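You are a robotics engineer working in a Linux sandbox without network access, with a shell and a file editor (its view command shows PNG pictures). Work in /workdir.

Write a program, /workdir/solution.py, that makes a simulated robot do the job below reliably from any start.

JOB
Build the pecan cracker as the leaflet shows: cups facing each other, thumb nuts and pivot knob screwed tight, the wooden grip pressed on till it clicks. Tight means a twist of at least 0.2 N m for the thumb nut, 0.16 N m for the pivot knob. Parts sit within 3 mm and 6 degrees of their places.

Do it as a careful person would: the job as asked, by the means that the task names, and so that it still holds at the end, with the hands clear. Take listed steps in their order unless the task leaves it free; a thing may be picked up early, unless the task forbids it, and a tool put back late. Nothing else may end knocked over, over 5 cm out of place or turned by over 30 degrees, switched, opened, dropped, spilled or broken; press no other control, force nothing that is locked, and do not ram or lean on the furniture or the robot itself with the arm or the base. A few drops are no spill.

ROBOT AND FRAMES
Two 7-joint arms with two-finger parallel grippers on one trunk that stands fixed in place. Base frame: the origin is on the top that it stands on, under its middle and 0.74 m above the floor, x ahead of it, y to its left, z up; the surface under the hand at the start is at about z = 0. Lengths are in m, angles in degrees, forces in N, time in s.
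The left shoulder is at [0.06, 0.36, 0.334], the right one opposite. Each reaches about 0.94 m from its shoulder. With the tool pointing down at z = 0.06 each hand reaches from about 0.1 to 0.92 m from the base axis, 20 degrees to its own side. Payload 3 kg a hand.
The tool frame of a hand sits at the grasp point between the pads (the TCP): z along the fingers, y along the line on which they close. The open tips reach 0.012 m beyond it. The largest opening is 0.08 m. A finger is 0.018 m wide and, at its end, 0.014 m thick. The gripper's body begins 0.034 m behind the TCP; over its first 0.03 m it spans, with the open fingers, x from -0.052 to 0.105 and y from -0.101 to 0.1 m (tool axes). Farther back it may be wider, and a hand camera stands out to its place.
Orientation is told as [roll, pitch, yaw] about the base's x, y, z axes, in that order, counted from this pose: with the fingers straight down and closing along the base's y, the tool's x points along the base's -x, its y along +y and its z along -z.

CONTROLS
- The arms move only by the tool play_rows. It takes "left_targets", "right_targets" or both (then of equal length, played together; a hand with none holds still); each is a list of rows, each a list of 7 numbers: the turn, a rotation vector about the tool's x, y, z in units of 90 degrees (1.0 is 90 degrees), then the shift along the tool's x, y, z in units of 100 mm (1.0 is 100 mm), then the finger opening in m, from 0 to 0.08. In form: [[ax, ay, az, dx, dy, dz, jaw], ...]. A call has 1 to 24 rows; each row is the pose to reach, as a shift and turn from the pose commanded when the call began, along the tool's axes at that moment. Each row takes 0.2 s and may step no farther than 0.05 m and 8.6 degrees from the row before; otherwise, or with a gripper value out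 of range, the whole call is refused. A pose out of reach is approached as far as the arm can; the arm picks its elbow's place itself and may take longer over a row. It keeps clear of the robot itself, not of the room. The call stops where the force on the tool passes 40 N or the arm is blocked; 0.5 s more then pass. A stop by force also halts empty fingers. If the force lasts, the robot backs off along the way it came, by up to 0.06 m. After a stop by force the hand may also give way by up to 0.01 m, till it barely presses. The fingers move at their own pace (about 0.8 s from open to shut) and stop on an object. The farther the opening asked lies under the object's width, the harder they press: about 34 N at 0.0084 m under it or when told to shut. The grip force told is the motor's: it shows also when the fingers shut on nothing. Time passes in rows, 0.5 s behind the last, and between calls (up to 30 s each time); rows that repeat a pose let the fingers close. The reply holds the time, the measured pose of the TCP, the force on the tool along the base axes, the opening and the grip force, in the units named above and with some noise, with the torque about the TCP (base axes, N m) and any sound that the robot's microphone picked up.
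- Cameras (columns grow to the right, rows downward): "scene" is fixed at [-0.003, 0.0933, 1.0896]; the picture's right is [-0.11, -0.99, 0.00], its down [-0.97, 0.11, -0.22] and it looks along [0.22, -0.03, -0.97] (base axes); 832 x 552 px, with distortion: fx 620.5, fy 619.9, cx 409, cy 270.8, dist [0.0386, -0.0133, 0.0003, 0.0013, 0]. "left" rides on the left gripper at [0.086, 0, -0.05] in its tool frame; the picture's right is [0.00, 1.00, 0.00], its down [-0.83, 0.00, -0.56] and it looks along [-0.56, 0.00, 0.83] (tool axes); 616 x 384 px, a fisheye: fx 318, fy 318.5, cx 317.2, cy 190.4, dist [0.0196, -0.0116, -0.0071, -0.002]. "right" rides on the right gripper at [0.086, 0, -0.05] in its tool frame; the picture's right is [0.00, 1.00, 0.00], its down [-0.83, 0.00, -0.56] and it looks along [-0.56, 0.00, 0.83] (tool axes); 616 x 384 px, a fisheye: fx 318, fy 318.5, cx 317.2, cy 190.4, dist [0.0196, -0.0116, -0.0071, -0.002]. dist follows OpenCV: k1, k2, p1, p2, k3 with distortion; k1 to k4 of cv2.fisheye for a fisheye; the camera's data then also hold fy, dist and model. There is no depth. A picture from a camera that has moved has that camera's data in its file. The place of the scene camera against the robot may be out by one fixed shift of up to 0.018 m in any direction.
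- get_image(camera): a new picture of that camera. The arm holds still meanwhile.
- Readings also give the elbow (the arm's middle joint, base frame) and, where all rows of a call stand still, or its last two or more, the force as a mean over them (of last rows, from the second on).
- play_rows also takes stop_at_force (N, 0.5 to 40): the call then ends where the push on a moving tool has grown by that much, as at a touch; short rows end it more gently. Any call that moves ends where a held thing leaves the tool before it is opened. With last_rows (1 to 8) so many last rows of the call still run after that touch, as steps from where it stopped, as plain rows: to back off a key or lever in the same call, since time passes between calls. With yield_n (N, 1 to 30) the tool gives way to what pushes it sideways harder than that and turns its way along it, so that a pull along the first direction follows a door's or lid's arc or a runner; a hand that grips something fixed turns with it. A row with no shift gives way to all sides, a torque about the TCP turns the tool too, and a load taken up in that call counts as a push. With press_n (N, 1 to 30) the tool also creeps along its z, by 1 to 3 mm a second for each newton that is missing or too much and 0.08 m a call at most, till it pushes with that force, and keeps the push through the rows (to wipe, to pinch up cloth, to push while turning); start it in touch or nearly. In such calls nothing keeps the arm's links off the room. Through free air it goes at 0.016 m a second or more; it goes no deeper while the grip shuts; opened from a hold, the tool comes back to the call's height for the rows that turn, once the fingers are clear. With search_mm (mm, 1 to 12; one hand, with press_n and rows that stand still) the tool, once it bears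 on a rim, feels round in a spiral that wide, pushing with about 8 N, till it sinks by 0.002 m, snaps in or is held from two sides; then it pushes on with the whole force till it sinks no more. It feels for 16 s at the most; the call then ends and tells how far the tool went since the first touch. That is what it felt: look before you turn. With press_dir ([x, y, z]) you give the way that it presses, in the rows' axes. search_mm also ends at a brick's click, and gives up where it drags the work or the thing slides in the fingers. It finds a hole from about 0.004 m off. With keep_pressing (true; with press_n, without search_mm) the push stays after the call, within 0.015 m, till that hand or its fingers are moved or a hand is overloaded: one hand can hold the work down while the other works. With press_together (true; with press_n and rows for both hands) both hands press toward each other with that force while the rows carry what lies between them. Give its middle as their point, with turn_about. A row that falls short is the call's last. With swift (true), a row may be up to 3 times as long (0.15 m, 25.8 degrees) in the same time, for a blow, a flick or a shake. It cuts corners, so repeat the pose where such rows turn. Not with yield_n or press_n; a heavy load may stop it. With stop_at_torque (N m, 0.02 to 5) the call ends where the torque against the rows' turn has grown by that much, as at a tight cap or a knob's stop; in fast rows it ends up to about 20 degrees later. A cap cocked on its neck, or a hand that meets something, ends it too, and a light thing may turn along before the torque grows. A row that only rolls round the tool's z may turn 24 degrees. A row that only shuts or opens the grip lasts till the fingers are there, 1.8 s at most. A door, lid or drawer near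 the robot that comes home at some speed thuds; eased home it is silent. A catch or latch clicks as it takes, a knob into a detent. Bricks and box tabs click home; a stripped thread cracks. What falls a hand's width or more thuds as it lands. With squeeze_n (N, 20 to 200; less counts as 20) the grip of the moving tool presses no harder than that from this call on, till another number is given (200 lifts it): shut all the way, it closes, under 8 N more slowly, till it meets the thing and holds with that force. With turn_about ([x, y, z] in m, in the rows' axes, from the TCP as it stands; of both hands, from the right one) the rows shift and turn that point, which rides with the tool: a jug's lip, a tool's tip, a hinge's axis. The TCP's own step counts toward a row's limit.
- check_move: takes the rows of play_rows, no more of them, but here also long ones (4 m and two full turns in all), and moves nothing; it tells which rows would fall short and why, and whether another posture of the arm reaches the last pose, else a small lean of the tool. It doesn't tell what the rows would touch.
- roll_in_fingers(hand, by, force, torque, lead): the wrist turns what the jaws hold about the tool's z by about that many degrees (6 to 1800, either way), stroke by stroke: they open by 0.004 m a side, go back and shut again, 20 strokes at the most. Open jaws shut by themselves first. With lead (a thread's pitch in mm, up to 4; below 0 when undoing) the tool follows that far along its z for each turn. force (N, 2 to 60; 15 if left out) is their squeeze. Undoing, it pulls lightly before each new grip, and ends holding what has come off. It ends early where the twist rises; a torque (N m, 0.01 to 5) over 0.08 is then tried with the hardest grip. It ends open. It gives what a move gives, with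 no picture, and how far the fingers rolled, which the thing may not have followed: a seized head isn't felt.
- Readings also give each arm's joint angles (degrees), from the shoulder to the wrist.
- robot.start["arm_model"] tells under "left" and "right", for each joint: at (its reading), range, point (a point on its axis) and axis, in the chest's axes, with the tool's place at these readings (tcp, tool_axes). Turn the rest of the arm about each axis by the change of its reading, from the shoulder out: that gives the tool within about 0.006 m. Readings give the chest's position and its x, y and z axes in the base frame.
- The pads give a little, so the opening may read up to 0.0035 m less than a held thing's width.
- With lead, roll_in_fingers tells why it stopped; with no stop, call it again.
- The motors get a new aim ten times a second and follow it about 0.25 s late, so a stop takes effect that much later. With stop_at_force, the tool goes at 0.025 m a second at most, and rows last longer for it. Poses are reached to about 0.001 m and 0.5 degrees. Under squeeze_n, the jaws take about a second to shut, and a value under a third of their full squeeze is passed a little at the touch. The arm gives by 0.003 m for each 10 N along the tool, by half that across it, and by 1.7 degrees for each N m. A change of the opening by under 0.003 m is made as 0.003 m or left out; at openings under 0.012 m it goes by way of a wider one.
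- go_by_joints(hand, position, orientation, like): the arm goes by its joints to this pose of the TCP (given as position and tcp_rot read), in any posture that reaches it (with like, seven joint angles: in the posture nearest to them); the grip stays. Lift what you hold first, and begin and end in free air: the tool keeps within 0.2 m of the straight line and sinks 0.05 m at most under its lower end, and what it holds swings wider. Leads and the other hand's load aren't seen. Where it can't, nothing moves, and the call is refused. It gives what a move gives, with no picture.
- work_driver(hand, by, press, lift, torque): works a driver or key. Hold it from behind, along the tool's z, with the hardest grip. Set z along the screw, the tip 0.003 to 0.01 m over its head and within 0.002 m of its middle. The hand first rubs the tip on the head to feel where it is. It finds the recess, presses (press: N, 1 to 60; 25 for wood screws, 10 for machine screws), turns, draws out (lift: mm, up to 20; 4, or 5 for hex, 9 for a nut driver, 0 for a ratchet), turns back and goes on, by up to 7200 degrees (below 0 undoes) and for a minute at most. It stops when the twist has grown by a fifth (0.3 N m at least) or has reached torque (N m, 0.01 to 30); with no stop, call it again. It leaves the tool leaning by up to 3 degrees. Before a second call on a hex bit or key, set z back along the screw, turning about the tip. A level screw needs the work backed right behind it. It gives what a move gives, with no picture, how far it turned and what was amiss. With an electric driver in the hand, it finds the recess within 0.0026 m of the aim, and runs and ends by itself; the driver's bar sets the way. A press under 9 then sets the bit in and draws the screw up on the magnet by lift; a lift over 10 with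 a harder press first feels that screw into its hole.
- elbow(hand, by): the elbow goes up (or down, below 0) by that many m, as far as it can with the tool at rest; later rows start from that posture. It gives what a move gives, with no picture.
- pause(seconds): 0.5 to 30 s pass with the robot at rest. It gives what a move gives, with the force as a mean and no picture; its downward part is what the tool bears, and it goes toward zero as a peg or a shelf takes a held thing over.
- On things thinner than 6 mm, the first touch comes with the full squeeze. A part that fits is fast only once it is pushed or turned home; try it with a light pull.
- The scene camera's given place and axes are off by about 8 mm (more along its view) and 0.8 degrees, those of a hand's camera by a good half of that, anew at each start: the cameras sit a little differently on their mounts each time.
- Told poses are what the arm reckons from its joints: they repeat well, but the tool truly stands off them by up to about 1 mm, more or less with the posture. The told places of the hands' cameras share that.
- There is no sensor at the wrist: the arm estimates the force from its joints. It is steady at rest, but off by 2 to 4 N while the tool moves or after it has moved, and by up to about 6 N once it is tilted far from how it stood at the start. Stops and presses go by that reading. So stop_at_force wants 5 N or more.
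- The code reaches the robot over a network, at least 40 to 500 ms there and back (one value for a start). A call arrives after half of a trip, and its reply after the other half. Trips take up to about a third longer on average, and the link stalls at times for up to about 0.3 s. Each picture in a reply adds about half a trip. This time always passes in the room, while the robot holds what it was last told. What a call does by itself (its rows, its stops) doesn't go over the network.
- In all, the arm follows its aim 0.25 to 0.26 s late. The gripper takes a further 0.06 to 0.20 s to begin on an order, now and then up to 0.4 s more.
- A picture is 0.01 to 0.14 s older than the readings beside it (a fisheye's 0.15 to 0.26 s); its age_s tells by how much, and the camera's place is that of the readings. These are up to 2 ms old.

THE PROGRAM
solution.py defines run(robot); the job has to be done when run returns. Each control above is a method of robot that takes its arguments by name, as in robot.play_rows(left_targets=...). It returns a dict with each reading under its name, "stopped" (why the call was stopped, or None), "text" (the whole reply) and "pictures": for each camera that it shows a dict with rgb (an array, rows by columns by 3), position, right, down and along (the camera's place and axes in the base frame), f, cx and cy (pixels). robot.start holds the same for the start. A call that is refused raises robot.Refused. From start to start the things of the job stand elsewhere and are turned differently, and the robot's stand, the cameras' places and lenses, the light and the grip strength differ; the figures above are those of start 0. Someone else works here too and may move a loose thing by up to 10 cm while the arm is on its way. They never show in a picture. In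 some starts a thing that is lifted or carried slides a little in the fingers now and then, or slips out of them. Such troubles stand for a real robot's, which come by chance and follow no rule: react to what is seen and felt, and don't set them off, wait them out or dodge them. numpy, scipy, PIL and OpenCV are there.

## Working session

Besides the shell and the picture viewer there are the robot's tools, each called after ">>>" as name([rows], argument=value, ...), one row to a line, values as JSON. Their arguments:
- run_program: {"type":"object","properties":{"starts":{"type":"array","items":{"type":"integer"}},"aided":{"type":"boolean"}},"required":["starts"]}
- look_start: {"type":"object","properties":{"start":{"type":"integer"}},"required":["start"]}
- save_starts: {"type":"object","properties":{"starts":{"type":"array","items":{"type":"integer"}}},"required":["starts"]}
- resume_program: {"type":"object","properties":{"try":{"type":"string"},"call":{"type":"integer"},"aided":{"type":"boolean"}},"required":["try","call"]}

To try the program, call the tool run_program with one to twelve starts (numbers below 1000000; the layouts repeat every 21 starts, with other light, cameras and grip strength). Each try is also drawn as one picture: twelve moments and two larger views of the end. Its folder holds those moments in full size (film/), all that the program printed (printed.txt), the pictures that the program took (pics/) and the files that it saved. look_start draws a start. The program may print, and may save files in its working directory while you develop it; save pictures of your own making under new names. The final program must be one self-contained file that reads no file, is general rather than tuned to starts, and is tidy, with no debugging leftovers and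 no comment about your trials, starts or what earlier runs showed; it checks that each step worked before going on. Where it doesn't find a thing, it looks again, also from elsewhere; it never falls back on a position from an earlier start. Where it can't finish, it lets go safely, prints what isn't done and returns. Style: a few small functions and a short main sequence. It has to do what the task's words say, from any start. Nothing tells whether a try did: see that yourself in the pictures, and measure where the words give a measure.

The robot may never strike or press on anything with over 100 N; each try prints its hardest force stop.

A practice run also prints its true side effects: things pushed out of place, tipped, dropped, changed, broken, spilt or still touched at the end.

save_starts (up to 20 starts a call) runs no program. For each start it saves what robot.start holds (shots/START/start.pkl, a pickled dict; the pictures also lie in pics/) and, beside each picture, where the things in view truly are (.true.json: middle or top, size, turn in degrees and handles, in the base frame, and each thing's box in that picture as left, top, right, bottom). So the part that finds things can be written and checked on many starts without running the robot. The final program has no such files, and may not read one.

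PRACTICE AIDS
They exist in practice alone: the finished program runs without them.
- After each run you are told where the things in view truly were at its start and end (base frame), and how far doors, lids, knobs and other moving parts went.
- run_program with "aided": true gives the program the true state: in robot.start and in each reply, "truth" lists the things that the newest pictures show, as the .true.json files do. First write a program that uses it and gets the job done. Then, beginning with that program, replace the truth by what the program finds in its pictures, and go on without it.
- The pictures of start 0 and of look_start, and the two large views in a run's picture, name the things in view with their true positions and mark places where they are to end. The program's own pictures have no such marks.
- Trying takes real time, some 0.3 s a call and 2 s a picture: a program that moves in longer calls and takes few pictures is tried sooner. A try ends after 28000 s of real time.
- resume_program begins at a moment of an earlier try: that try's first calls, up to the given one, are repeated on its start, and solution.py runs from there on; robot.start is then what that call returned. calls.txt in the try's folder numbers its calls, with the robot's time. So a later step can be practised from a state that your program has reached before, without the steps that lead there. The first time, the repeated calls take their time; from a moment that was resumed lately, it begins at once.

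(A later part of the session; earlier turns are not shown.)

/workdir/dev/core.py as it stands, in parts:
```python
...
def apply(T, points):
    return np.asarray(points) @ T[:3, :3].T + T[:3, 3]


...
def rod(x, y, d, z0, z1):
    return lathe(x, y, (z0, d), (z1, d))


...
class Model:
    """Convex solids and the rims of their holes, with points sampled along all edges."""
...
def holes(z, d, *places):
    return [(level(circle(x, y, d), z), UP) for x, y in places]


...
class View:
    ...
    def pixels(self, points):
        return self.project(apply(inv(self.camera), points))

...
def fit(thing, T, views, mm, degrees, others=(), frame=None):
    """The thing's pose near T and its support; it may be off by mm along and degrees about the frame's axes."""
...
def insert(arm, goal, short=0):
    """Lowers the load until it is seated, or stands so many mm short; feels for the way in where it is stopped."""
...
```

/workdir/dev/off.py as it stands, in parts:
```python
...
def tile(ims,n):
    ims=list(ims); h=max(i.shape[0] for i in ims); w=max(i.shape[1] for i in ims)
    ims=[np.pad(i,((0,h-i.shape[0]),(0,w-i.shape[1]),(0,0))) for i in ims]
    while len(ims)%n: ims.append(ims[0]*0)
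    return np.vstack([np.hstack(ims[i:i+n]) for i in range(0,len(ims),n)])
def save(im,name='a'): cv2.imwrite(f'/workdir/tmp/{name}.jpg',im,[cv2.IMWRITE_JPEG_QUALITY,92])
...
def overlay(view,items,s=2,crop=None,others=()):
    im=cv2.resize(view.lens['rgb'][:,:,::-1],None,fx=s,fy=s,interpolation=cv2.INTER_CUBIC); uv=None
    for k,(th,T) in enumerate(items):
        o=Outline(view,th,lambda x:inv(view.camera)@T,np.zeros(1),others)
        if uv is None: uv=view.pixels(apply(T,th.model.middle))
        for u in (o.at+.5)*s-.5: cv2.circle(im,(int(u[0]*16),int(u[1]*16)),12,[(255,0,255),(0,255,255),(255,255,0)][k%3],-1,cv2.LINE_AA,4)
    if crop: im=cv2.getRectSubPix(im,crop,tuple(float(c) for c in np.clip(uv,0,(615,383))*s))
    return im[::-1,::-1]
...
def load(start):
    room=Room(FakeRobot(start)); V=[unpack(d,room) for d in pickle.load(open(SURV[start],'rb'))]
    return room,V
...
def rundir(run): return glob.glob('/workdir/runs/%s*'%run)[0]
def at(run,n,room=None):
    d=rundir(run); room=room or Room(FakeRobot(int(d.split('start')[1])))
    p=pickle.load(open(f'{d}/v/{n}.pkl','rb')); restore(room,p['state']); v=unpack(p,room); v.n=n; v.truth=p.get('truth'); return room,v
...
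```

```bash
cd /workdir && cat src/g_handle.py src/h_pick.py; cat dev/spy.py dev/x4.py dev/build.py
```

```text
# ---------------------------------------------------------------- planning grasps

HOVER = 65


@dataclass
class Hold:
    """A way to take a part: the tool's pose in the part's frame, and the jaws' width on it."""
    tool: np.ndarray
    width: float
    cost: float = 0


def pinch_pose(x, y, tips, yaw, tilt):
    """The tool's pose with the lowest corners of the fingers at the height tips (all in mm)."""
    height = tips + 12 * np.cos(np.radians(tilt)) + 9 * abs(np.sin(np.radians(tilt)))
    return hand_pose(np.array([x, y, height]) * MM, yaw, tilt)


def fitting_holds(part):
    """The holds with which a part can go straight to its seat."""
    if part.lies_on_side():
        return [Hold(inv(part.lying) @ pinch_pose(*part.pinch, yaw, tilt), part.width)
                for yaw, tilt in ((0, 45), (0, 30), (180, -20), (180, -10))]
    return [Hold(pinch_pose(*part.pinch, yaw, 0), part.width) for yaw in part.yaws]


def rough_holds(part):
    """The holds that do for moving a part to a better place, the surest first."""
    points = apply(part.lying, skin(part.model.solids, 1.5 * MM)) / MM
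    middle, holds = points.mean(0), []
    heights = {2, 2 if part.lies_on_side() else max(2, points[:, 2].max() - 12)}
    for yaw, tips in itertools.product(range(0, 360, 15), heights):
        R = turn('z', yaw)[:2, :2]
        x, y = ((points[points[:, 2] > tips + 2] - middle)[:, :2] @ R).T
        for along in np.arange(-72, 73, 8):
            halves = [y[abs(x - along + side) < 4] for side in (-4, 4)]
            if min(map(len, halves)) < 10:
                continue
            low, high = np.array([(half.min(), half.max()) for half in halves]).T
            width, across = high.max() - low.min(), (high.max() + low.min()) / 2
            slant = (np.ptp(low) + np.ptp(high)) / 16
            if width < 76 and slant < 0.7:
                cost = 8 * slant + np.hypot(along, across) / 15 + 3 * (width < 12) + 2 * (width > 66)
                holds += [Hold(inv(part.lying) @ pinch_pose(*middle[:2] + R @ (along, across), tips, yaw, tilt), width,
                               cost + abs(tilt) / 30) for tilt in (0, 15, 30, 45, -15)]
    return sorted(holds, key=lambda hold: hold.cost)


def pick_ways(room, arm, part, holds):
    return room.feasible([Way(arm, part.pose @ hold.tool, min(hold.width + slack, 80), hold.cost + cost, hold)
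                          for hold in holds for slack, cost in ((18, 0), (9, 1))], HOVER, 1.5)


def seat_ways(room, arm, part, hold, margin=1):
    return room.feasible([Way(arm, room.seat(part) @ other @ hold.tool, hold.width + 7, 0, other)
                          for other in part.turns], part.entry + 30, margin, skip=part)


def direct_ways(room, part):
    """The ways to take the part from which the same hand can fit it, the best first."""
    found = []
    for arm, hold in itertools.product(room.arms, fitting_holds(part)):
        seats = seat_ways(room, arm, part, hold)
        if seats:
            found += pick_ways(room, arm, part, [Hold(other @ hold.tool, hold.width, seats[0].cost)
                                                 for other in (ONE_WAY if part.lies_on_side() else part.turns)])
    return cheapest(found)


def rough_ways(room, part):
    holds, found = rough_holds(part), []
    for k in range(0, len(holds), 30):
        found += [way for arm in room.arms for way in pick_ways(room, arm, part, holds[k:k + 30])]
        if sum(way.cost < holds[k].cost + 3 for way in found) > 3:
            break
    return cheapest(found)
# ---------------------------------------------------------------- handling parts

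TOUCH = 8


def refind(room, part, views, mm, degrees):
    """Fits a part that stands where it was last seen, or nearly."""
    others = [room.base] + room.fitted()
    T, _ = fit(part, part.pose, views, (mm, mm, 0.5), (0, 0, degrees), others)
    if merit_of(part, T, views[-1:], others) < 0.4:
        raise Trouble('it is not where it was')
    part.pose = T


def pick(room, part, ways):
    """Takes the part by the first way that is open, and returns the arm that has it."""
    way = room.go(ways)
    arm, hold = way.arm, way.hold
    arm.jaws(way.opening)
    views = [arm.look()]
    refind(room, part, views, 4, 5)
    arm.move(shift(z=HOVER - 8) @ part.pose @ hold.tool, step=4, stop_at_force=TOUCH)
    arm.move(part.pose @ hold.tool, step=4, stop_at_force=TOUCH)
    refind(room, part, views + [arm.look()], 1.5, 1.5)
    arm.move(part.pose @ hold.tool, 0.7, stop_at_force=TOUCH)
    arm.jaws(0)
    if not -4.5 < arm.width - hold.width < 3:
        raise Trouble('the fingers did not close on it')
    held = inv(arm.tool) @ part.pose
    arm.load, arm.held = part, shift(y=-apply(held, hold.tool[:3, 3])[1] / MM) @ held
    arm.held = inv(arm.tool) @ fit(part, arm.tool @ arm.held, [arm.look()], (0.3, 0.5, 0.2), (0.2, 0.2, 1),
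                                   frame=arm.tool)[0]
    return arm


def lift(arm, mm):
    arm.move(shift(z=mm) @ arm.tool)


def check_hold(arm, view):
    """Finds how the load sits in the fingers, in which it may have slid."""
    part, expected = arm.load, arm.tool @ arm.held
    if arm.width < 3:
        raise Trouble('it slipped out of the fingers')
    _, before = fit(part, expected, [view], (0.15, 0.15, 0.15), (0.2, 0.2, 0.2), frame=arm.tool)
    T, support = fit(part, expected, [view], (3, 0.4, 3), (0.5, 6, 0.7), frame=arm.tool)
    if support > before + 0.08:
        arm.held = inv(arm.tool) @ T
    if max(support, before) < 0.35:
        raise Trouble('it sits askew in the fingers')


def let_go(arm, rise, slack=7):
    part, arm.load = arm.load, None
    if part:
        part.pose = arm.tool @ arm.held
    arm.jaws(arm.width + slack + 1)
    arm.move(shift(z=rise) @ arm.tool, step=8)


def spare_places(room, part, near):
    """Free points of the table that are easy to reach, the nearest first."""
    points = np.array([(x, y, 0) for x in np.arange(0.2, 0.56, 0.04) for y in np.arange(-0.48, 0.49, 0.04)])
    taken = np.vstack([room.stand[room.stand[:, 2] < 0.15, :3]]
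                      + [apply(thing.pose, skin) for thing, skin in room.skins.items()
                         if thing is not part and thing.pose is not None])
    gaps = cdist(points[:, :2], taken[:, :2]).min(1) - norm(part.model.points - part.model.middle, axis=1).max()
    cost = norm(points - near, axis=1) + 6 * np.maximum(0.06 - gaps, 0)
    return points[np.argsort(cost)[:12]]


def spare_ways(room, arm):
    """Ways to put the load down where it can be taken better."""
    part, spots = arm.load, []
    lying = turn('z', heading(part.pose @ inv(part.lying))) @ part.lying
    for rank, point in enumerate(spare_places(room, part, part.middle())):
        for yaw in range(0, 360, 45):
            T = turn('z', yaw) @ lying
            T = pose(point - apply(T, part.model.middle) * (1, 1, 0)) @ T
            spots.append(Way(arm, T @ inv(arm.held), arm.width + 10, rank / 4 + min(yaw, 360 - yaw) / 180, T))
    found, was = [], part.pose
    for way in room.feasible(spots, HOVER, 8):
        part.pose, arm.load = way.hold, None
        if room.gap_round(part) > 8 and direct_ways(room, part):
            found.append(way)
        if len(found) > 1:
            break
    part.pose, arm.load = was, part
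    return found


def set_aside(room, arm):
    way = room.go(spare_ways(room, arm))
    check_hold(arm, arm.look())
    goal = way.hold @ inv(arm.held)
    arm.move(shift(z=30) @ goal)
    arm.slide(shift(z=-2) @ goal, 2, stop_at_force=TOUCH)
    part = arm.load
    let_go(arm, HOVER, 10)
    part.pose = way.hold


def fetch(room, part):
    """Takes the part so that it can be fitted, if need be by way of another place on the table."""
    ways = direct_ways(room, part)
    if not ways:
        arm = pick(room, part, rough_ways(room, part))
        lift(arm, HOVER)
        set_aside(room, arm)
        ways = direct_ways(room, part)
    arm = pick(room, part, ways)
    lift(arm, HOVER)
    return arm


def aim(room, arm):
    """Brings the load just over its guide, and returns the tool's pose for the seat."""
    part = arm.load
    way = room.go(seat_ways(room, arm, part, Hold(inv(arm.held), arm.width), -1))
    views = []
    for height in (4, 2):
        views.append(arm.look())
        check_hold(arm, views[-1])
        check_base(room, views)
        goal = room.seat(part) @ way.hold @ inv(arm.held)
        arm.move(shift(z=part.entry + height) @ goal, 0.4, step=3, stop_at_force=TOUCH)
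    return goal


def height_over(arm, goal):
    return (arm.tool[2, 3] - goal[2, 3]) / MM


def insert(arm, goal, short=0):
    """Lowers the load until it is seated, or stands so many mm short; feels for the way in where it is stopped."""
    for _ in range(4):
        arm.slide(shift(z=-height_over(arm, goal) - 2) @ arm.tool, 2, stop_at_force=TOUCH)
        if height_over(arm, goal) < short + 1.5:
            return
        arm.play(arm.rows(arm.tool, 1), press_n=8, search_mm=3, press_dir=(-arm.tool[2, :3]).tolist())
    raise Trouble('it does not go in')


def settle(arm, mm):
    """Rubs the load to and fro under a light push, so that it drops in all round."""
    arm.play([[0, 0, 0, x * mm / 100, y * mm / 100, 0, 0] for x, y in ((1, 0), (-1, 0), (0, 1), (0, -1), (0, 0))
              for _ in range(4)], press_n=6)


def screw(arm, part, goal):
    """Turns the load down its thread until it is tight."""
    for _ in range(8):
        reply = arm.call('roll_in_fingers', hand=arm.side, by=1800, force=15, torque=1.5 * part.torque, lead=part.pitch)
        if height_over(arm, goal) < 1.5:
            return
    raise Trouble('it does not get tight')


def install(room, part):
    arm = fetch(room, part)
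    goal = aim(room, arm)
    if part.pitch:
        insert(arm, goal, part.entry - 2)
        screw(arm, part, goal)
    else:
        insert(arm, goal)
        if part.name == 'shell pan':
            settle(arm, 2)
    let_go(arm, part.entry + 30)
    part.fitted, room.tried = True, []
    arm.look()


def run(robot):
    room = Room(robot)
    survey(room)
    for part in room.parts:
        install(room, part)
import pickle,time,sys,traceback,os
np.set_printoptions(suppress=True,linewidth=200,precision=2)
LOG=open('log.txt','w',buffering=1)
def log(*a): print(*a,file=LOG)
NAMES={'cracker base':'base','shell pan':'shell pan','anvil block':'anvil','ram bar':'ram','keeper plate':'keeper plate','pivot spacer':'spacer','cracker lever':'lever','toggle link':'toggle link','shell guard':'shell guard','thumb nut':'thumb nut','pivot knob':'pivot knob','lever grip':'grip','leaflet':'leaflet'}
G=type('G',(),{})(); G.room=None; G.spy=None; G.pic=0; G.depth=0
def fmt(T): return '%s %s'%((T[:3,3]*1e3).round(1),Rotation.from_matrix(T[:3,:3]).as_euler('xyz',degrees=True).round(1))
class Spy:
    def __init__(s,r,start=None,n=0): s.r=r; s.start=start or r.start; s.Refused=r.Refused; s.last=r.start; s.n=n; s.side='left'; G.spy=s
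    def __getattr__(s,n):
        def f(**k):
            s.n+=1
            try: r=getattr(s.r,n)(**k)
            except s.Refused as e: s.n-=1; log('  REFUSED',s.n,n,str(e)[:300]); raise
            s.last=r
            if n not in('get_image','pause') or k.get('seconds',0)>.5:
                side=s.side=k.get('hand') or ('left' if 'left_targets' in k else 'right' if 'right_targets' in k else s.side)
                L=[l for l in r['text'].splitlines() if not l.startswith(('left_','right_','chest','left joints','right joints','time_s','truth','every row'))]
                o={a:b for a,b in k.items() if a not in('left_targets','right_targets','hand','position','orientation','like')}
                rows=k.get(side+'_targets')
                log('    >',s.n,'%.0fs'%r['time_s'],side[0],n,('%dx%s'%(len(rows),(np.array(rows[-1][3:6])*100).round(1)) if rows else ''),o or '','@',(np.array(r[side+'_position'])*1e3).round(1),r[side+'_tcp_rot'],'w%.1f'%(r[side+'_width']*1e3),'F',r[side+'_contact_force'],'T',r[side+'_wrist_torque'][2],' | '.join(L)[:600])
            return r
        return f
def pack(v,**k):
    L=dict(v.lens); L['png']=cv2.imencode('.jpg',L.pop('rgb'),[cv2.IMWRITE_JPEG_QUALITY,97,cv2.IMWRITE_JPEG_SAMPLING_FACTOR,cv2.IMWRITE_JPEG_SAMPLING_FACTOR_444])[1]
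    return dict(lens=L,side=v.arm.side,tool=v.tool,q=v.arm.q,width=v.arm.width,**k)
def things(room): return [room.base,room.leaflet,*room.parts]
def state(room):
    return dict(n=G.spy.n,things=[{k:v for k,v in vars(t).items() if k in('pose','fitted','lying')} for t in things(room)],
        arms=[{**{k:getattr(a,k) for k in('mount','opening','held','tool','q','width')},'load':room.parts.index(a.load) if a.load else None} for a in room.arms])
def restore(room,st):
    for t,d in zip(things(room),st['things']): vars(t).update(d)
    for a,d in zip(room.arms,st['arms']): vars(a).update(d); a.load=None if d['load'] is None else room.parts[d['load']]
os.makedirs('v',exist_ok=True)
_look=Arm.look
def look(self):
    v=_look(self); v.n=G.spy.n; log('    look',v.n,self.side)
    pickle.dump(pack(v,state=state(G.room),truth=G.spy.last.get('truth')),open('v/%d.pkl'%v.n,'wb')); return v
Arm.look=look
_init=Room.__init__
def init(self,robot): _init(self,robot); G.room=self
Room.__init__=init
_fit=fit
def fit(thing,T,views,mm,degrees,others=(),frame=None):
    R,s=_fit(thing,T,views,mm,degrees,others,frame)
    if not G.depth:
        F=pose(apply(T,thing.model.middle)) if frame is None else frame
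        log('   fit',thing.name,[v.n for v in views],mm,'-> %.2f'%s,'moved',fmt(inv(F)@R@inv(T)@F))
    return R,s
_merit=merit_of
def merit_of(thing,T,views,others=()):
    m=_merit(thing,T,views,others)
    if not G.depth: log('   merit',thing.name,'%.2f'%m)
    return m
def trace(name,quiet=False,snap=False):
    if name not in globals(): return
    f=globals()[name]
    def g(*a,**k):
        t=time.process_time(); label=name+' '+' '.join(x.name if isinstance(x,Thing) else x.side if isinstance(x,Arm) else '' for x in a).strip()
        if snap: pickle.dump(dict(state(G.room),start={k:v for k,v in G.spy.start.items() if k not in('pictures','truth')}),open('v/state%d.pkl'%G.spy.n,'wb'))
        if not G.depth and not quiet: log('#',G.spy.n,label)
        G.depth+=quiet
        try: r=f(*a,**k)
        except Trouble as e: log('!! TROUBLE in',label,':',e); raise
        finally: G.depth-=quiet
        if quiet and not G.depth:
            if name=='sightings': log('  ',label,[('%.2f'%m,(apply(T,a[0].model.middle)*1e3).round().tolist()) for m,T in r[:4]],'%.1fs'%(time.process_time()-t))
            else: log('  ',label,len(r),[(w.arm.side[0],round(float(w.cost),1),round(w.opening)) for w in r[:3]],'%.1fs'%(time.process_time()-t))
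        if name=='calibrate': log('   support %.2f'%r,'mount',fmt(a[1].mount),'base',fmt(a[0].base.pose))
        return r
    globals()[name]=g
for n in 'sightings direct_ways rough_ways spare_ways'.split(): trace(n,quiet=True)
for n in 'install press_on screw straighten inspect'.split(): trace(n,snap=True)
for n in 'survey find_base calibrate seek pick set_aside aim insert let_go recover check_hold'.split(): trace(n)
_run=run
RESUME=None; MAIN=None
def run(robot):
    t=time.time()
    try:
        if RESUME:
            st=pickle.loads(RESUME); room=Room(Spy(robot,st['start'],st['n'])); restore(room,st); MAIN(room)
        elif MAIN: MAIN(Room(Spy(robot)))
        else: _run(Spy(robot))
    except Exception as e:
        log(traceback.format_exc()); print('EXC',repr(e))
    log('real %.0f s cpu %.0f s'%(time.time()-t,time.process_time()))
    if G.room and G.room.base.pose is not None:
        log('base',fmt(G.room.base.pose))
        for p in G.room.parts:
            if p.fitted: log(p.name,fmt(inv(G.room.seat(p))@p.pose))
def free_turn(room, arm, tool, sense):
    turns = np.arange(0, abs(arm.limits[int(sense > 0), 6] - arm.q[6]) - 8, 5)
    gaps = gap_to_boxes([tool @ turn('z', sense * a) for a in turns], hand_boxes(arm.load.width + 16), room.obstacles(arm))
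    return 5 * max(0, np.cumprod(gaps > 1.5 * MM).sum() - 1)
def tr(arm,name):
    arm.look(); t=min([t for t in G.spy.last['truth'] if NAMES[t['name']]==name],key=lambda t:norm(t['centre']-arm.tool[:3,3])); b=[t for t in G.spy.last['truth'] if t['name']=='cracker base'][0]
    log('TRUE',t['centre'],t['yaw'],t['tilt'],'base',b['centre'],b['yaw'],'twist %.2f'%arm.twist,[(t['centre'],t['yaw']) for t in G.spy.last['truth'] if t['name'] in('cracker lever','ram bar')])

def myscrew(room,arm,part,turns):
    upright=hand_pose(apply(room.seat(part),(0,0,.015)),heading(arm.tool@DOWN))
    back,ahead=(free_turn(room,arm,upright,s) for s in(-1,1)); span=back+ahead; log('sector',back,ahead,arm.q)
    arm.roll(ahead,press_n=4); tr(arm,part.name)
    start=upright@turn('z',-back); total=ahead
    def rewind():
        arm.jaws(part.width+5)
        arm.roll(-(arm.q[6]-q0),)
        arm.move(start,1.2)
    q0=arm.q[6]-span
    for k in range(int(turns*360/span)+1):
        rewind()
        arm.jaws(0)
        arm.roll(span); total+=span
        if k%3==0 or total>1200: log('total',total); tr(arm,part.name)
        if k in (1,2,3):
            rewind(); arm.roll(15)
            arm.call('roll_in_fingers',hand=arm.side,by=45,force=60,torque=.22,lead=1.25); total+=45; tr(arm,part.name)
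    for k in range(4):
        rewind(); arm.roll(15)
        arm.call('roll_in_fingers',hand=arm.side,by=45,force=60,torque=.22+.05*k,lead=1.25); tr(arm,part.name)
def MAIN(room):
    P=room.parts
    for k in (2,7,8): install(room,P[k])
    part=P[9]
    arm=fetch(room,part); goal=aim(room,arm); insert(arm,goal,part.entry-2)
    myscrew(room,arm,part,5.5)
    let_go(arm,40); part.fitted=True
    install(room,P[10])
    part=P[11]
    arm=fetch(room,part); goal=aim(room,arm)
    for f in (6,12,20,30):
        arm.slide(shift(z=-height_over(arm, goal) - 6) @ arm.tool, 1, stop_at_force=f); log('over',height_over(arm,goal)); tr(arm,'grip')
    let_go(arm,40); part.fitted=True; tr(arm,'grip')
    install(room,P[0]); install(room,P[12])
import sys,glob,os
src='\n\n'.join(open(f).read() for f in sorted(glob.glob('/workdir/src/*.py')))
open('/workdir/dev/core.py','w').write(src)
extra=''
for f in sys.argv[1:]:
    if f.endswith('.py'): extra+='\n\n'+open(f).read()
    elif f.endswith('.pkl'): extra+='\n\nRESUME=%r\n'%open(f,'rb').read()
if sys.argv[1:]: open('/workdir/solution.py','w').write(src+extra)
print(len(src.splitlines()),'lines')
```

```bash
cd /workdir && ls; ls dev tmp | head -100; cat dev/show.py dev/off.py dev/lg.sh dev/rel.py; ls runs; ls shots
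```

```text
dev
pics
runs
shots
solution.py
src
start0
tmp
dev:
ba0.py
build.py
cam0.py
core.py
e1.py
e2.py
e3.py
e4.py
geo.py
lg.sh
lib0.py
mb.py
mb2.py
mp.py
mp2.py
mp3.py
mp4.py
mr.py
off.py
rel.py
show.py
spy.py
t1.py
t2.py
t3.py
t4.py
tri.py
x1.py
x2.py
x3.py
x4.py
xall.py

tmp:
a.jpg
a.png
b.png
b0.pkl
b1.pkl
cal.pkl
fix.pkl
m0.jpg
m1.jpg
import sys; sys.path.insert(0,'/workdir/dev')
from off import *
# show.py run n n n ... [-p] (plain) ; overlays base, fitted, load, loose parts
run=sys.argv[1]; ims=[]; plain='-p' in sys.argv; s=1 if '-s' in sys.argv else 1.5
for n in [a for a in sys.argv[2:] if a[0]!='-']:
    room,v=at(run,n)
    items=[(t,t.pose) for t in things(room) if t.pose is not None and t is not v.arm.load and t is not room.leaflet and norm(t.middle()-v.tool[:3,3])<0.25]+v.load
    items=[] if plain else [(t,T) for t,T in items if v.shows(apply(T,t.model.points),t).any()]
    im=overlay(v,items,s,others=[room.base]+room.fitted() if room.base.pose is not None else []).copy()
    cv2.putText(im,str(n),(5,20),0,.7,(0,255,255),2); ims.append(im)
save(tile(ims,min(len(ims),2 if s>1 else 3)))
import sys,pickle,json,glob,time,os
sys.path.insert(0,'/workdir/dev')
from core import *
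import core
np.set_printoptions(suppress=True,linewidth=200,precision=2)
class FakeRobot:
    def __init__(s,start): s.start=pickle.load(open(f'/workdir/shots/{start%21}/start.pkl','rb'))
def unpack(d,room):
    a=room.arms[d['side']=='right']; a.tool,a.q,a.width=d['tool'],d['q'],d['width']
    L=dict(d['lens']); L['rgb']=cv2.imdecode(L.pop('png'),1); v=View(L,a); v.name=d.get('name'); return v
def tile(ims,n):
    ims=list(ims); h=max(i.shape[0] for i in ims); w=max(i.shape[1] for i in ims)
    ims=[np.pad(i,((0,h-i.shape[0]),(0,w-i.shape[1]),(0,0))) for i in ims]
    while len(ims)%n: ims.append(ims[0]*0)
    return np.vstack([np.hstack(ims[i:i+n]) for i in range(0,len(ims),n)])
def save(im,name='a'): cv2.imwrite(f'/workdir/tmp/{name}.jpg',im,[cv2.IMWRITE_JPEG_QUALITY,92])
NAMES={'cracker base':'base','shell pan':'shell pan','anvil block':'anvil','ram bar':'ram','keeper plate':'keeper plate','pivot spacer':'spacer','cracker lever':'lever','toggle link':'toggle link','shell guard':'shell guard','thumb nut':'thumb nut','pivot knob':'pivot knob','lever grip':'grip','leaflet':'leaflet'}
OFFS={'anvil':shift(-5),'ram':shift(5),'lever':shift(0,72),'grip':turn('z',180)}
def true_things(start):
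    T={}
    for f in glob.glob(f'/workdir/shots/{start%21}/pics/*.true.json'):
        for t in json.load(open(f))['things']: T[t['name'],tuple(t['centre'])]=t
    return [(NAMES[t['name']],pose((*t['centre'][:2],0))@turn('z',t['yaw'])@OFFS.get(NAMES[t['name']],np.eye(4))) for t in T.values()]
def set_truth(room,start):
    for th in (room.base,room.leaflet,*room.parts): th.pose=None; th.fitted=False
    for n,T in true_things(start):
        th=[t for t in (room.base,room.leaflet,*room.parts) if t.name==n and t.pose is None][0]; th.pose=T@th.lying
def overlay(view,items,s=2,crop=None,others=()):
    im=cv2.resize(view.lens['rgb'][:,:,::-1],None,fx=s,fy=s,interpolation=cv2.INTER_CUBIC); uv=None
    for k,(th,T) in enumerate(items):
        o=Outline(view,th,lambda x:inv(view.camera)@T,np.zeros(1),others)
        if uv is None: uv=view.pixels(apply(T,th.model.middle))
        for u in (o.at+.5)*s-.5: cv2.circle(im,(int(u[0]*16),int(u[1]*16)),12,[(255,0,255),(0,255,255),(255,255,0)][k%3],-1,cv2.LINE_AA,4)
    if crop: im=cv2.getRectSubPix(im,crop,tuple(float(c) for c in np.clip(uv,0,(615,383))*s))
    return im[::-1,::-1]
SURV={int(f.split('start')[1].split('/')[0]):f for f in sorted(glob.glob('/workdir/runs/01[01]_*/views.pkl'))}
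def load(start):
    room=Room(FakeRobot(start)); V=[unpack(d,room) for d in pickle.load(open(SURV[start],'rb'))]
    return room,V
def why(tool,boxes,balls,ref=np.eye(4)):
    local=apply(inv(tool),balls[:,:3]); d=norm(np.maximum(abs(local[:,None]-boxes[0])-boxes[1],0),axis=2)-balls[:,3:]
    i,j=np.unravel_index(d.argmin(),d.shape); return 'gap %.1f box %d at %s'%(d[i,j]*1e3,j,apply(inv(ref),balls[i,:3])*1e3)
def things(room): return [room.base,room.leaflet,*room.parts]
def restore(room,st):
    for t,d in zip(things(room),st['things']): vars(t).update(d)
    for a,d in zip(room.arms,st['arms']): vars(a).update(d); a.load=None if d['load'] is None else room.parts[d['load']]
def rundir(run): return glob.glob('/workdir/runs/%s*'%run)[0]
def at(run,n,room=None):
    d=rundir(run); room=room or Room(FakeRobot(int(d.split('start')[1])))
    p=pickle.load(open(f'{d}/v/{n}.pkl','rb')); restore(room,p['state']); v=unpack(p,room); v.n=n; v.truth=p.get('truth'); return room,v
def fmt(T): return '%s %s'%((T[:3,3]*1e3).round(1),Rotation.from_matrix(T[:3,:3]).as_euler('xyz',degrees=True).round(1))
#!/bin/bash
# lg.sh run [pattern to start from]
f=$(ls -d /workdir/runs/$1* | head -1)/log.txt
sed -n "/${2:-.}/,\$p" $f | grep -v "^    look\|go_by_joints   @" | sed -e 's/stopped in row \([0-9]*\) ([a-z]* hand): the force on the tool changed by as much as was asked; the commanded pose now lies on the row.s line, as far along as the tool got/TOUCH/' -e "s/{'stop_at_force': 8}/sf/" -e 's/play_rows //' -e 's/  */ /g' | grep -v '^ File\|^ [~^]*$' | cut -c1-${W:-420} | head -${N:-150}
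import sys; sys.path.insert(0,'/workdir/dev')
from off import *
# true pose of the load in the tool frame against the estimate
d=rundir(sys.argv[1]); room=Room(FakeRobot(int(d.split('start')[1])))
for n in sorted(int(os.path.basename(f)[:-4]) for f in glob.glob(d+'/v/[0-9]*.pkl')):
    p=pickle.load(open(f'{d}/v/{n}.pkl','rb')); restore(room,p['state']); a=room.arms[p['side']=='right']
    if not a.load or not p['truth']: continue
    est=apply(a.tool@a.held,a.load.model.middle)
    ts=[t for t in p['truth'] if NAMES[t['name']]==a.load.name]
    if not ts: continue
    t=min(ts,key=lambda t:norm(t['centre']-est)); b=[t for t in p['truth'] if t['name']=='cracker base']
    print(n,a.side[0],a.load.name,'true',apply(inv(a.tool),t['centre'])*1e3,'est',apply(inv(a.tool),est)*1e3,'tilt',t['tilt'],'| base true-est',(np.array(b[0]['centre'])-apply(room.base.pose,room.base.model.middle))*1e3 if b else '')
002_start1
004_start0
005_start0
006_start0
007_start0
008_start6
008_start7
009_start0
010_start16
010_start4
011_start1
011_start13
011_start14
011_start15
011_start19
011_start2
011_start20
011_start9
012_start0
013_start0
014_start0
015_start0
016_start0
017_start0
018_start0
019_start0
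020_start0
0
1
10
11
12
13
14
15
16
17
18
19
2
20
3
4
5
6
7
8
9
```

View /workdir/start0/pics/000_scene.png

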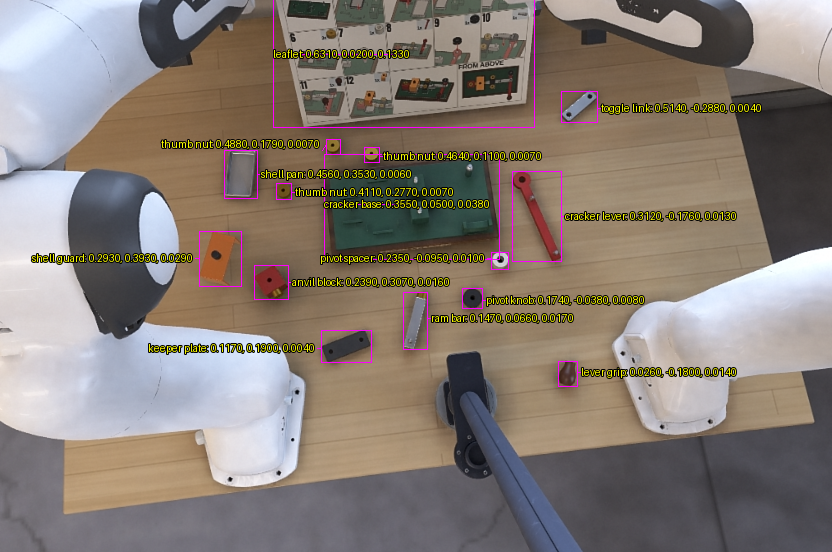

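```bash
cd /workdir && export OPENBLAS_NUM_THREADS=1 && W=260 dev/lg.sh 020 'pick pivot' | head -40; ls runs/020_start0/v | sort -n | tail -12; cat runs/020_start0/printed.txt | head; python3 - <<'E'
import json,glob
for f in glob.glob('/workdir/shots/0/pics/*scene*.true.json'):
    for t in json.load(open(f))['things']: print(t)
E
```

```text
# 176 pick pivot knob
 > 179 265s l 1x[ 0. -0. 0.] @ [172.7 -38.3 79.9] [0.0, 0.0, 131.7] w51.6 F [2.4, -1.3, 0.3] T -0.13 
 fit pivot knob [181] (4, 4, 0.5) -> 0.84 moved [ 0.2 1.2 -0.2] [-0. -0. 0.]
 merit pivot knob 0.84
 > 182 267s l 3x[-0.8 -0.7 8.1] sf @ [172.9 -37.4 72. ] [-0.1, 0.0, 131.7] w51.6 F [0.3, -0.3, 1.3] T 0.07 
 > 183 271s l 15x[-0.2 0.1 57.2] sf @ [172.5 -37.1 15.1] [0.0, 0.0, 131.7] w51.6 F [-1.5, 1.2, -0.4] T 0.04 
 fit pivot knob [181, 185] (1.5, 1.5, 0.5) -> 0.83 moved [0.3 0. 0.4] [-0. -0. 0.]
 merit pivot knob 0.79
 > 186 273s l 1x[ 0.5 -0.2 -0.1] sf @ [172.5 -37. 15.1] [0.0, 0.0, 131.7] w51.6 F [-1.5, 1.3, -0.5] T 0.05 
 > 187 275s l 1x[0. 0. 0.] @ [172.5 -37. 15.1] [0.0, 0.0, 131.7] w32.2 F [-1.5, 1.2, -0.3] T 0.05 
 fit pivot knob [189] (0.3, 0.5, 0.2) -> 0.80 moved [-0. 0.1 -0. ] [-0. 0. -0.]
 > 190 277s l 4x[ 0. 0. -65.] @ [172.8 -37.1 77.7] [0.0, 0.2, 131.7] w0.0 F [1.8, 0.7, -1.1] T -0.01 stopped in row 4 (left hand): the held thing left the tool; the commanded pose is now the measured one
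Traceback (most recent call last):
<run_path>.Trouble: the hand met something

real 179 s cpu 15 s
base [354.2 50.6 0.1] [ -0.2 0.1 -90. ]
ram [-0.2 0.3 -0.2] [ 0.1 -0.3 0.2]
spacer [0.6 0. 1. ] [ 0.3 0.3 135.2]
lever [ 0. 0.2 -0.4] [-0. -0.1 0.2]
136.pkl
140.pkl
145.pkl
154.pkl
158.pkl
162.pkl
166.pkl
169.pkl
176.pkl
181.pkl
185.pkl
189.pkl
EXC Trouble('the hand met something')
{'name': 'cracker base', 'centre': [0.355, 0.05, 0.038], 'size': [0.3, 0.16, 0.076], 'yaw': -90.0, 'tilt': 0, 'foot_top_z': [0.0, 0.076], 'box': [324, 154, 499, 259]}
{'name': 'shell pan', 'centre': [0.456, 0.353, 0.006], 'size': [0.05, 0.09, 0.011], 'yaw': -99.0, 'tilt': 0, 'foot_top_z': [0.0, 0.011], 'box': [224, 150, 257, 198]}
{'name': 'anvil block', 'centre': [0.239, 0.307, 0.016], 'size': [0.05, 0.04, 0.032], 'yaw': -154.0, 'tilt': 0, 'foot_top_z': [0.0, 0.032], 'box': [254, 265, 288, 299]}
{'name': 'ram bar', 'centre': [0.147, 0.066, 0.017], 'size': [0.099, 0.018, 0.034], 'yaw': 159.0, 'tilt': 0, 'foot_top_z': [0.0, 0.034], 'box': [403, 292, 427, 349]}
{'name': 'keeper plate', 'centre': [0.117, 0.19, 0.004], 'size': [0.03, 0.08, 0.008], 'yaw': 15.0, 'tilt': 0, 'foot_top_z': [0.0, 0.008], 'box': [321, 330, 371, 362]}
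{'name': 'pivot spacer', 'centre': [0.235, -0.095, 0.01], 'size': [0.028, 0.028, 0.02], 'yaw': -140.0, 'tilt': 0, 'foot_top_z': [0.0, 0.02], 'box': [491, 252, 508, 269]}
{'name': 'cracker lever', 'centre': [0.312, -0.176, 0.013], 'size': [0.032, 0.176, 0.026], 'yaw': -76.0, 'tilt': 0, 'foot_top_z': [0.0, 0.026], 'box': [512, 171, 561, 261]}
{'name': 'toggle link', 'centre': [0.514, -0.288, 0.004], 'size': [0.075, 0.02, 0.008], 'yaw': 125.0, 'tilt': 0, 'foot_top_z': [0.0, 0.008], 'box': [561, 91, 597, 122]}
{'name': 'shell guard', 'centre': [0.293, 0.393, 0.029], 'size': [0.041, 0.081, 0.057], 'yaw': -109.0, 'tilt': 0, 'foot_top_z': [0.0, 0.057], 'box': [199, 231, 241, 286]}
{'name': 'thumb nut', 'centre': [0.488, 0.179, 0.007], 'size': [0.026, 0.026, 0.014], 'yaw': 45.0, 'tilt': 0, 'foot_top_z': [0.0, 0.014], 'box': [326, 139, 340, 154]}
{'name': 'thumb nut', 'centre': [0.464, 0.11, 0.007], 'size': [0.026, 0.026, 0.014], 'yaw': 91.0, 'tilt': 0, 'foot_top_z': [0.0, 0.014], 'box': [364, 147, 379, 162]}
{'name': 'thumb nut', 'centre': [0.411, 0.277, 0.007], 'size': [0.026, 0.026, 0.014], 'yaw': -102.0, 'tilt': 0, 'foot_top_z': [0.0, 0.014], 'box': [276, 183, 291, 199]}
{'name': 'pivot knob', 'centre': [0.174, -0.038, 0.008], 'size': [0.034, 0.034, 0.015], 'yaw': 146.0, 'tilt': 0, 'foot_top_z': [0.0, 0.015], 'box': [462, 288, 482, 308]}
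{'name': 'lever grip', 'centre': [0.026, -0.18, 0.014], 'size': [0.028, 0.028, 0.039], 'yaw': -23.0, 'tilt': 90, 'foot_top_z': [0.0, 0.028], 'box': [558, 361, 577, 386]}
{'name': 'leaflet', 'centre': [0.631, 0.02, 0.133], 'size': [0.42, 0.193, 0.265], 'yaw': -90.0, 'tilt': 0, 'foot_top_z': [0.0, 0.265], 'box': [273, -13, 534, 127]}
```

```bash
cd /workdir && export OPENBLAS_NUM_THREADS=1 && cat > dev/crop.py <<'E'
import sys; sys.path.insert(0,'/workdir/dev')
from off import *
# crop.py run:n:partindex ... -> enlarged crops, plain and overlaid
ims=[]
for a in sys.argv[1:]:
    run,n,k=a.split(':'); room,v=at(run,n); th=room.parts[int(k)]
    T=v.load[0][1] if v.load and v.load[0][0] is th else th.pose
    s=4
    g=lambda im:(255*(im/255.)**.6).astype(np.uint8)
    v.lens['rgb']=g(v.lens['rgb'])
    o=overlay(v,[(th,T)],s,(520,420)); 
    im=cv2.resize(v.lens['rgb'][:,:,::-1],None,fx=s,fy=s,interpolation=cv2.INTER_CUBIC); uv=v.pixels(apply(T,th.model.middle))
    p=cv2.getRectSubPix(im,(520,420),tuple(float(c) for c in np.clip(uv,0,(615,383))*s))[::-1,::-1]
    ims+=[p,o]
save(tile(ims,2 if len(ims)<5 else 4))
E
python3 dev/crop.py 020:185:9 020:189:9; ls runs/020_start0 runs/020_start0/film
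```

```text
runs/020_start0:
calls.txt
film
film.png
log.txt
pics
printed.txt
solution.py
v

runs/020_start0/film:
00_80s.png
01_94s.png
02_105s.png
03_119s.png
04_133s.png
05_149s.png
06_158s.png
07_179s.png
08_201s.png
09_225s.png
10_249s.png
11_277s.png
```

View /workdir/tmp/a.jpg

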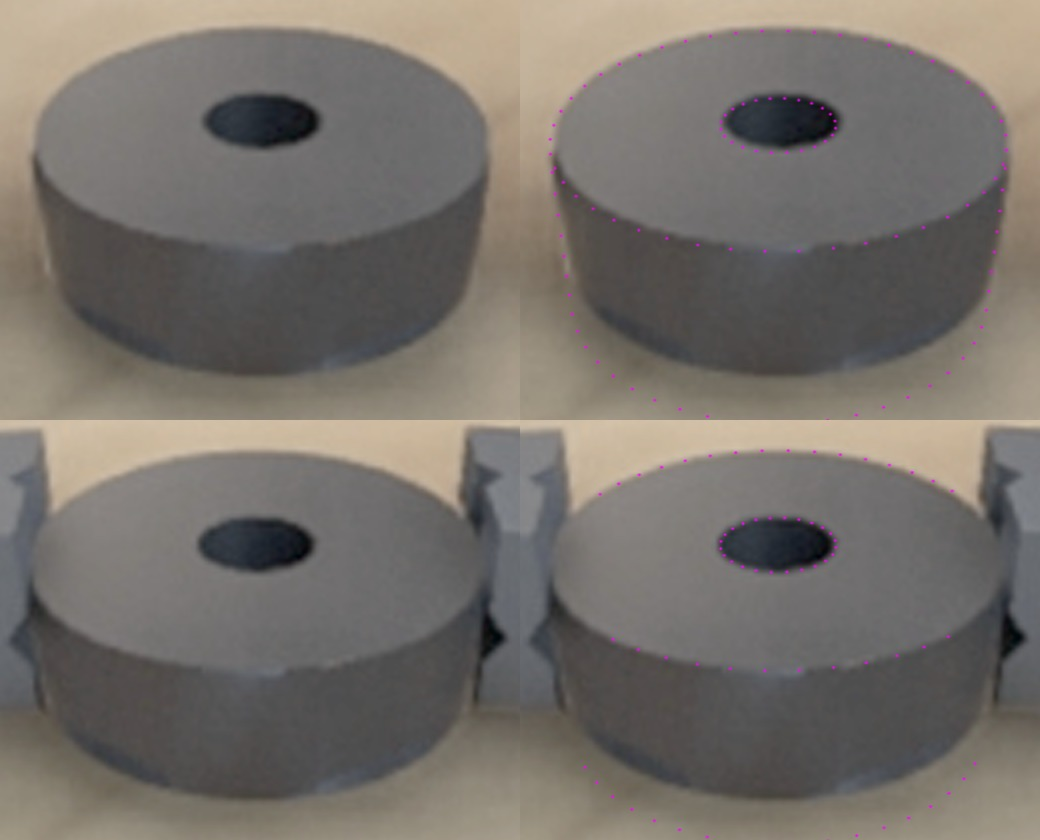

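```bash
cd /workdir && export OPENBLAS_NUM_THREADS=1 && cat > /tmp/k.py <<'E'
import sys; sys.path.insert(0,'/workdir/dev')
from off import *
def scan(run,ns,k,d,h,hole):
    for n in ns:
        room,v=at(run,n); th=room.parts[k]; T0=v.load[0][1] if v.load and v.load[0][0] is th else th.pose
        out=[]
        for z0 in np.arange(0,7.1,.5):
            th.model=Model([rod(0,0,d,z0,h)],holes(h,hole,(0,0))); th.model.trust[:]=1
            T,s=fit(th,T0,[v],(1,1,.5),0); out.append('%.1f:%.2f'%(z0,s))
        print(run,n,' '.join(out))
scan('020',[181,185,189],9,33.6,15,8.5)
import re
for run in ('012','013','014','015','016','017'):
    d=rundir(run)
    for n in sorted(int(os.path.basename(f)[:-4]) for f in glob.glob(d+'/v/[0-9]*.pkl')):
        p=pickle.load(open(f'{d}/v/{n}.pkl','rb'))
        for a in p['state']['arms']:
            if a['load'] in (4,5,6): print(run,n,a['load'],end='; ')
E
python3 /tmp/k.py
```

```text
020 181 0.0:0.78 0.5:0.78 1.0:0.78 1.5:0.80 2.0:0.82 2.5:0.85 3.0:0.86 3.5:0.87 4.0:0.87 4.5:0.87 5.0:0.87 5.5:0.86 6.0:0.83 6.5:0.81 7.0:0.78
020 185 0.0:0.74 0.5:0.74 1.0:0.75 1.5:0.74 2.0:0.71 2.5:0.70 3.0:0.75 3.5:0.83 4.0:0.85 4.5:0.81 5.0:0.72 5.5:0.70 6.0:0.70 6.5:0.69 7.0:0.69
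020 189 0.0:0.72 0.5:0.72 1.0:0.71 1.5:0.70 2.0:0.68 2.5:0.65 3.0:0.69 3.5:0.82 4.0:0.85 4.5:0.84 5.0:0.69 5.5:0.65 6.0:0.66 6.5:0.65 7.0:0.64
017 200 4; 017 203 4; 017 208 4; 017 228 5; 017 231 5; 017 233 5; 017 253 6; 017 257 6; 017 262 6; 
```

```bash
cd /workdir && export OPENBLAS_NUM_THREADS=1 && sed -i '/^scan(.020/,$d' /tmp/k.py && cat >> /tmp/k.py <<'E'
scan('017',[200,203],4,25.6,14,6.4);scan('017',[228,231],5,25.6,14,6.4);scan('017',[253],6,25.6,14,6.4)
E
python3 /tmp/k.py; ls runs/017_start0/v | sort -n | tr '\n' ' '; python3 dev/crop.py 017:200:4 017:208:4
```

```text
017 200 0.0:0.65 0.5:0.66 1.0:0.67 1.5:0.65 2.0:0.64 2.5:0.64 3.0:0.68 3.5:0.77 4.0:0.80 4.5:0.78 5.0:0.68 5.5:0.63 6.0:0.63 6.5:0.61 7.0:0.62
017 203 0.0:0.61 0.5:0.62 1.0:0.62 1.5:0.66 2.0:0.67 2.5:0.70 3.0:0.76 3.5:0.83 4.0:0.85 4.5:0.84 5.0:0.72 5.5:0.63 6.0:0.61 6.5:0.61 7.0:0.61
017 228 0.0:0.53 0.5:0.53 1.0:0.53 1.5:0.51 2.0:0.49 2.5:0.49 3.0:0.54 3.5:0.67 4.0:0.67 4.5:0.66 5.0:0.56 5.5:0.50 6.0:0.48 6.5:0.46 7.0:0.46
017 231 0.0:0.62 0.5:0.62 1.0:0.63 1.5:0.64 2.0:0.62 2.5:0.62 3.0:0.71 3.5:0.87 4.0:0.89 4.5:0.88 5.0:0.78 5.5:0.67 6.0:0.65 6.5:0.63 7.0:0.62
017 253 0.0:0.59 0.5:0.59 1.0:0.61 1.5:0.64 2.0:0.64 2.5:0.64 3.0:0.63 3.5:0.65 4.0:0.68 4.5:0.67 5.0:0.65 5.5:0.60 6.0:0.56 6.5:0.55 7.0:0.56
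state107.pkl state144.pkl state188.pkl state213.pkl state218.pkl state238.pkl state243.pkl state267.pkl state274.pkl state301.pkl state344.pkl state367.pkl state76.pkl 84.pkl 87.pkl 90.pkl 93.pkl 98.pkl 107.pkl 110.pkl 113.pkl 116.pkl 119.pkl 126.pkl 129.pkl 132.pkl 136.pkl 139.pkl 144.pkl 148.pkl 151.pkl 155.pkl 158.pkl 166.pkl 169.pkl 172.pkl 176.pkl 181.pkl 188.pkl 191.pkl 194.pkl 200.pkl 203.pkl 208.pkl 218.pkl 222.pkl 225.pkl 228.pkl 231.pkl 233.pkl 243.pkl 247.pkl 250.pkl 253.pkl 257.pkl 262.pkl 274.pkl 279.pkl 282.pkl 285.pkl 289.pkl 294.pkl 301.pkl 304.pkl 307.pkl 313.pkl 317.pkl 324.pkl 327.pkl 330.pkl 333.pkl 337.pkl 344.pkl 348.pkl 351.pkl 354.pkl 358.pkl 363.pkl 
```

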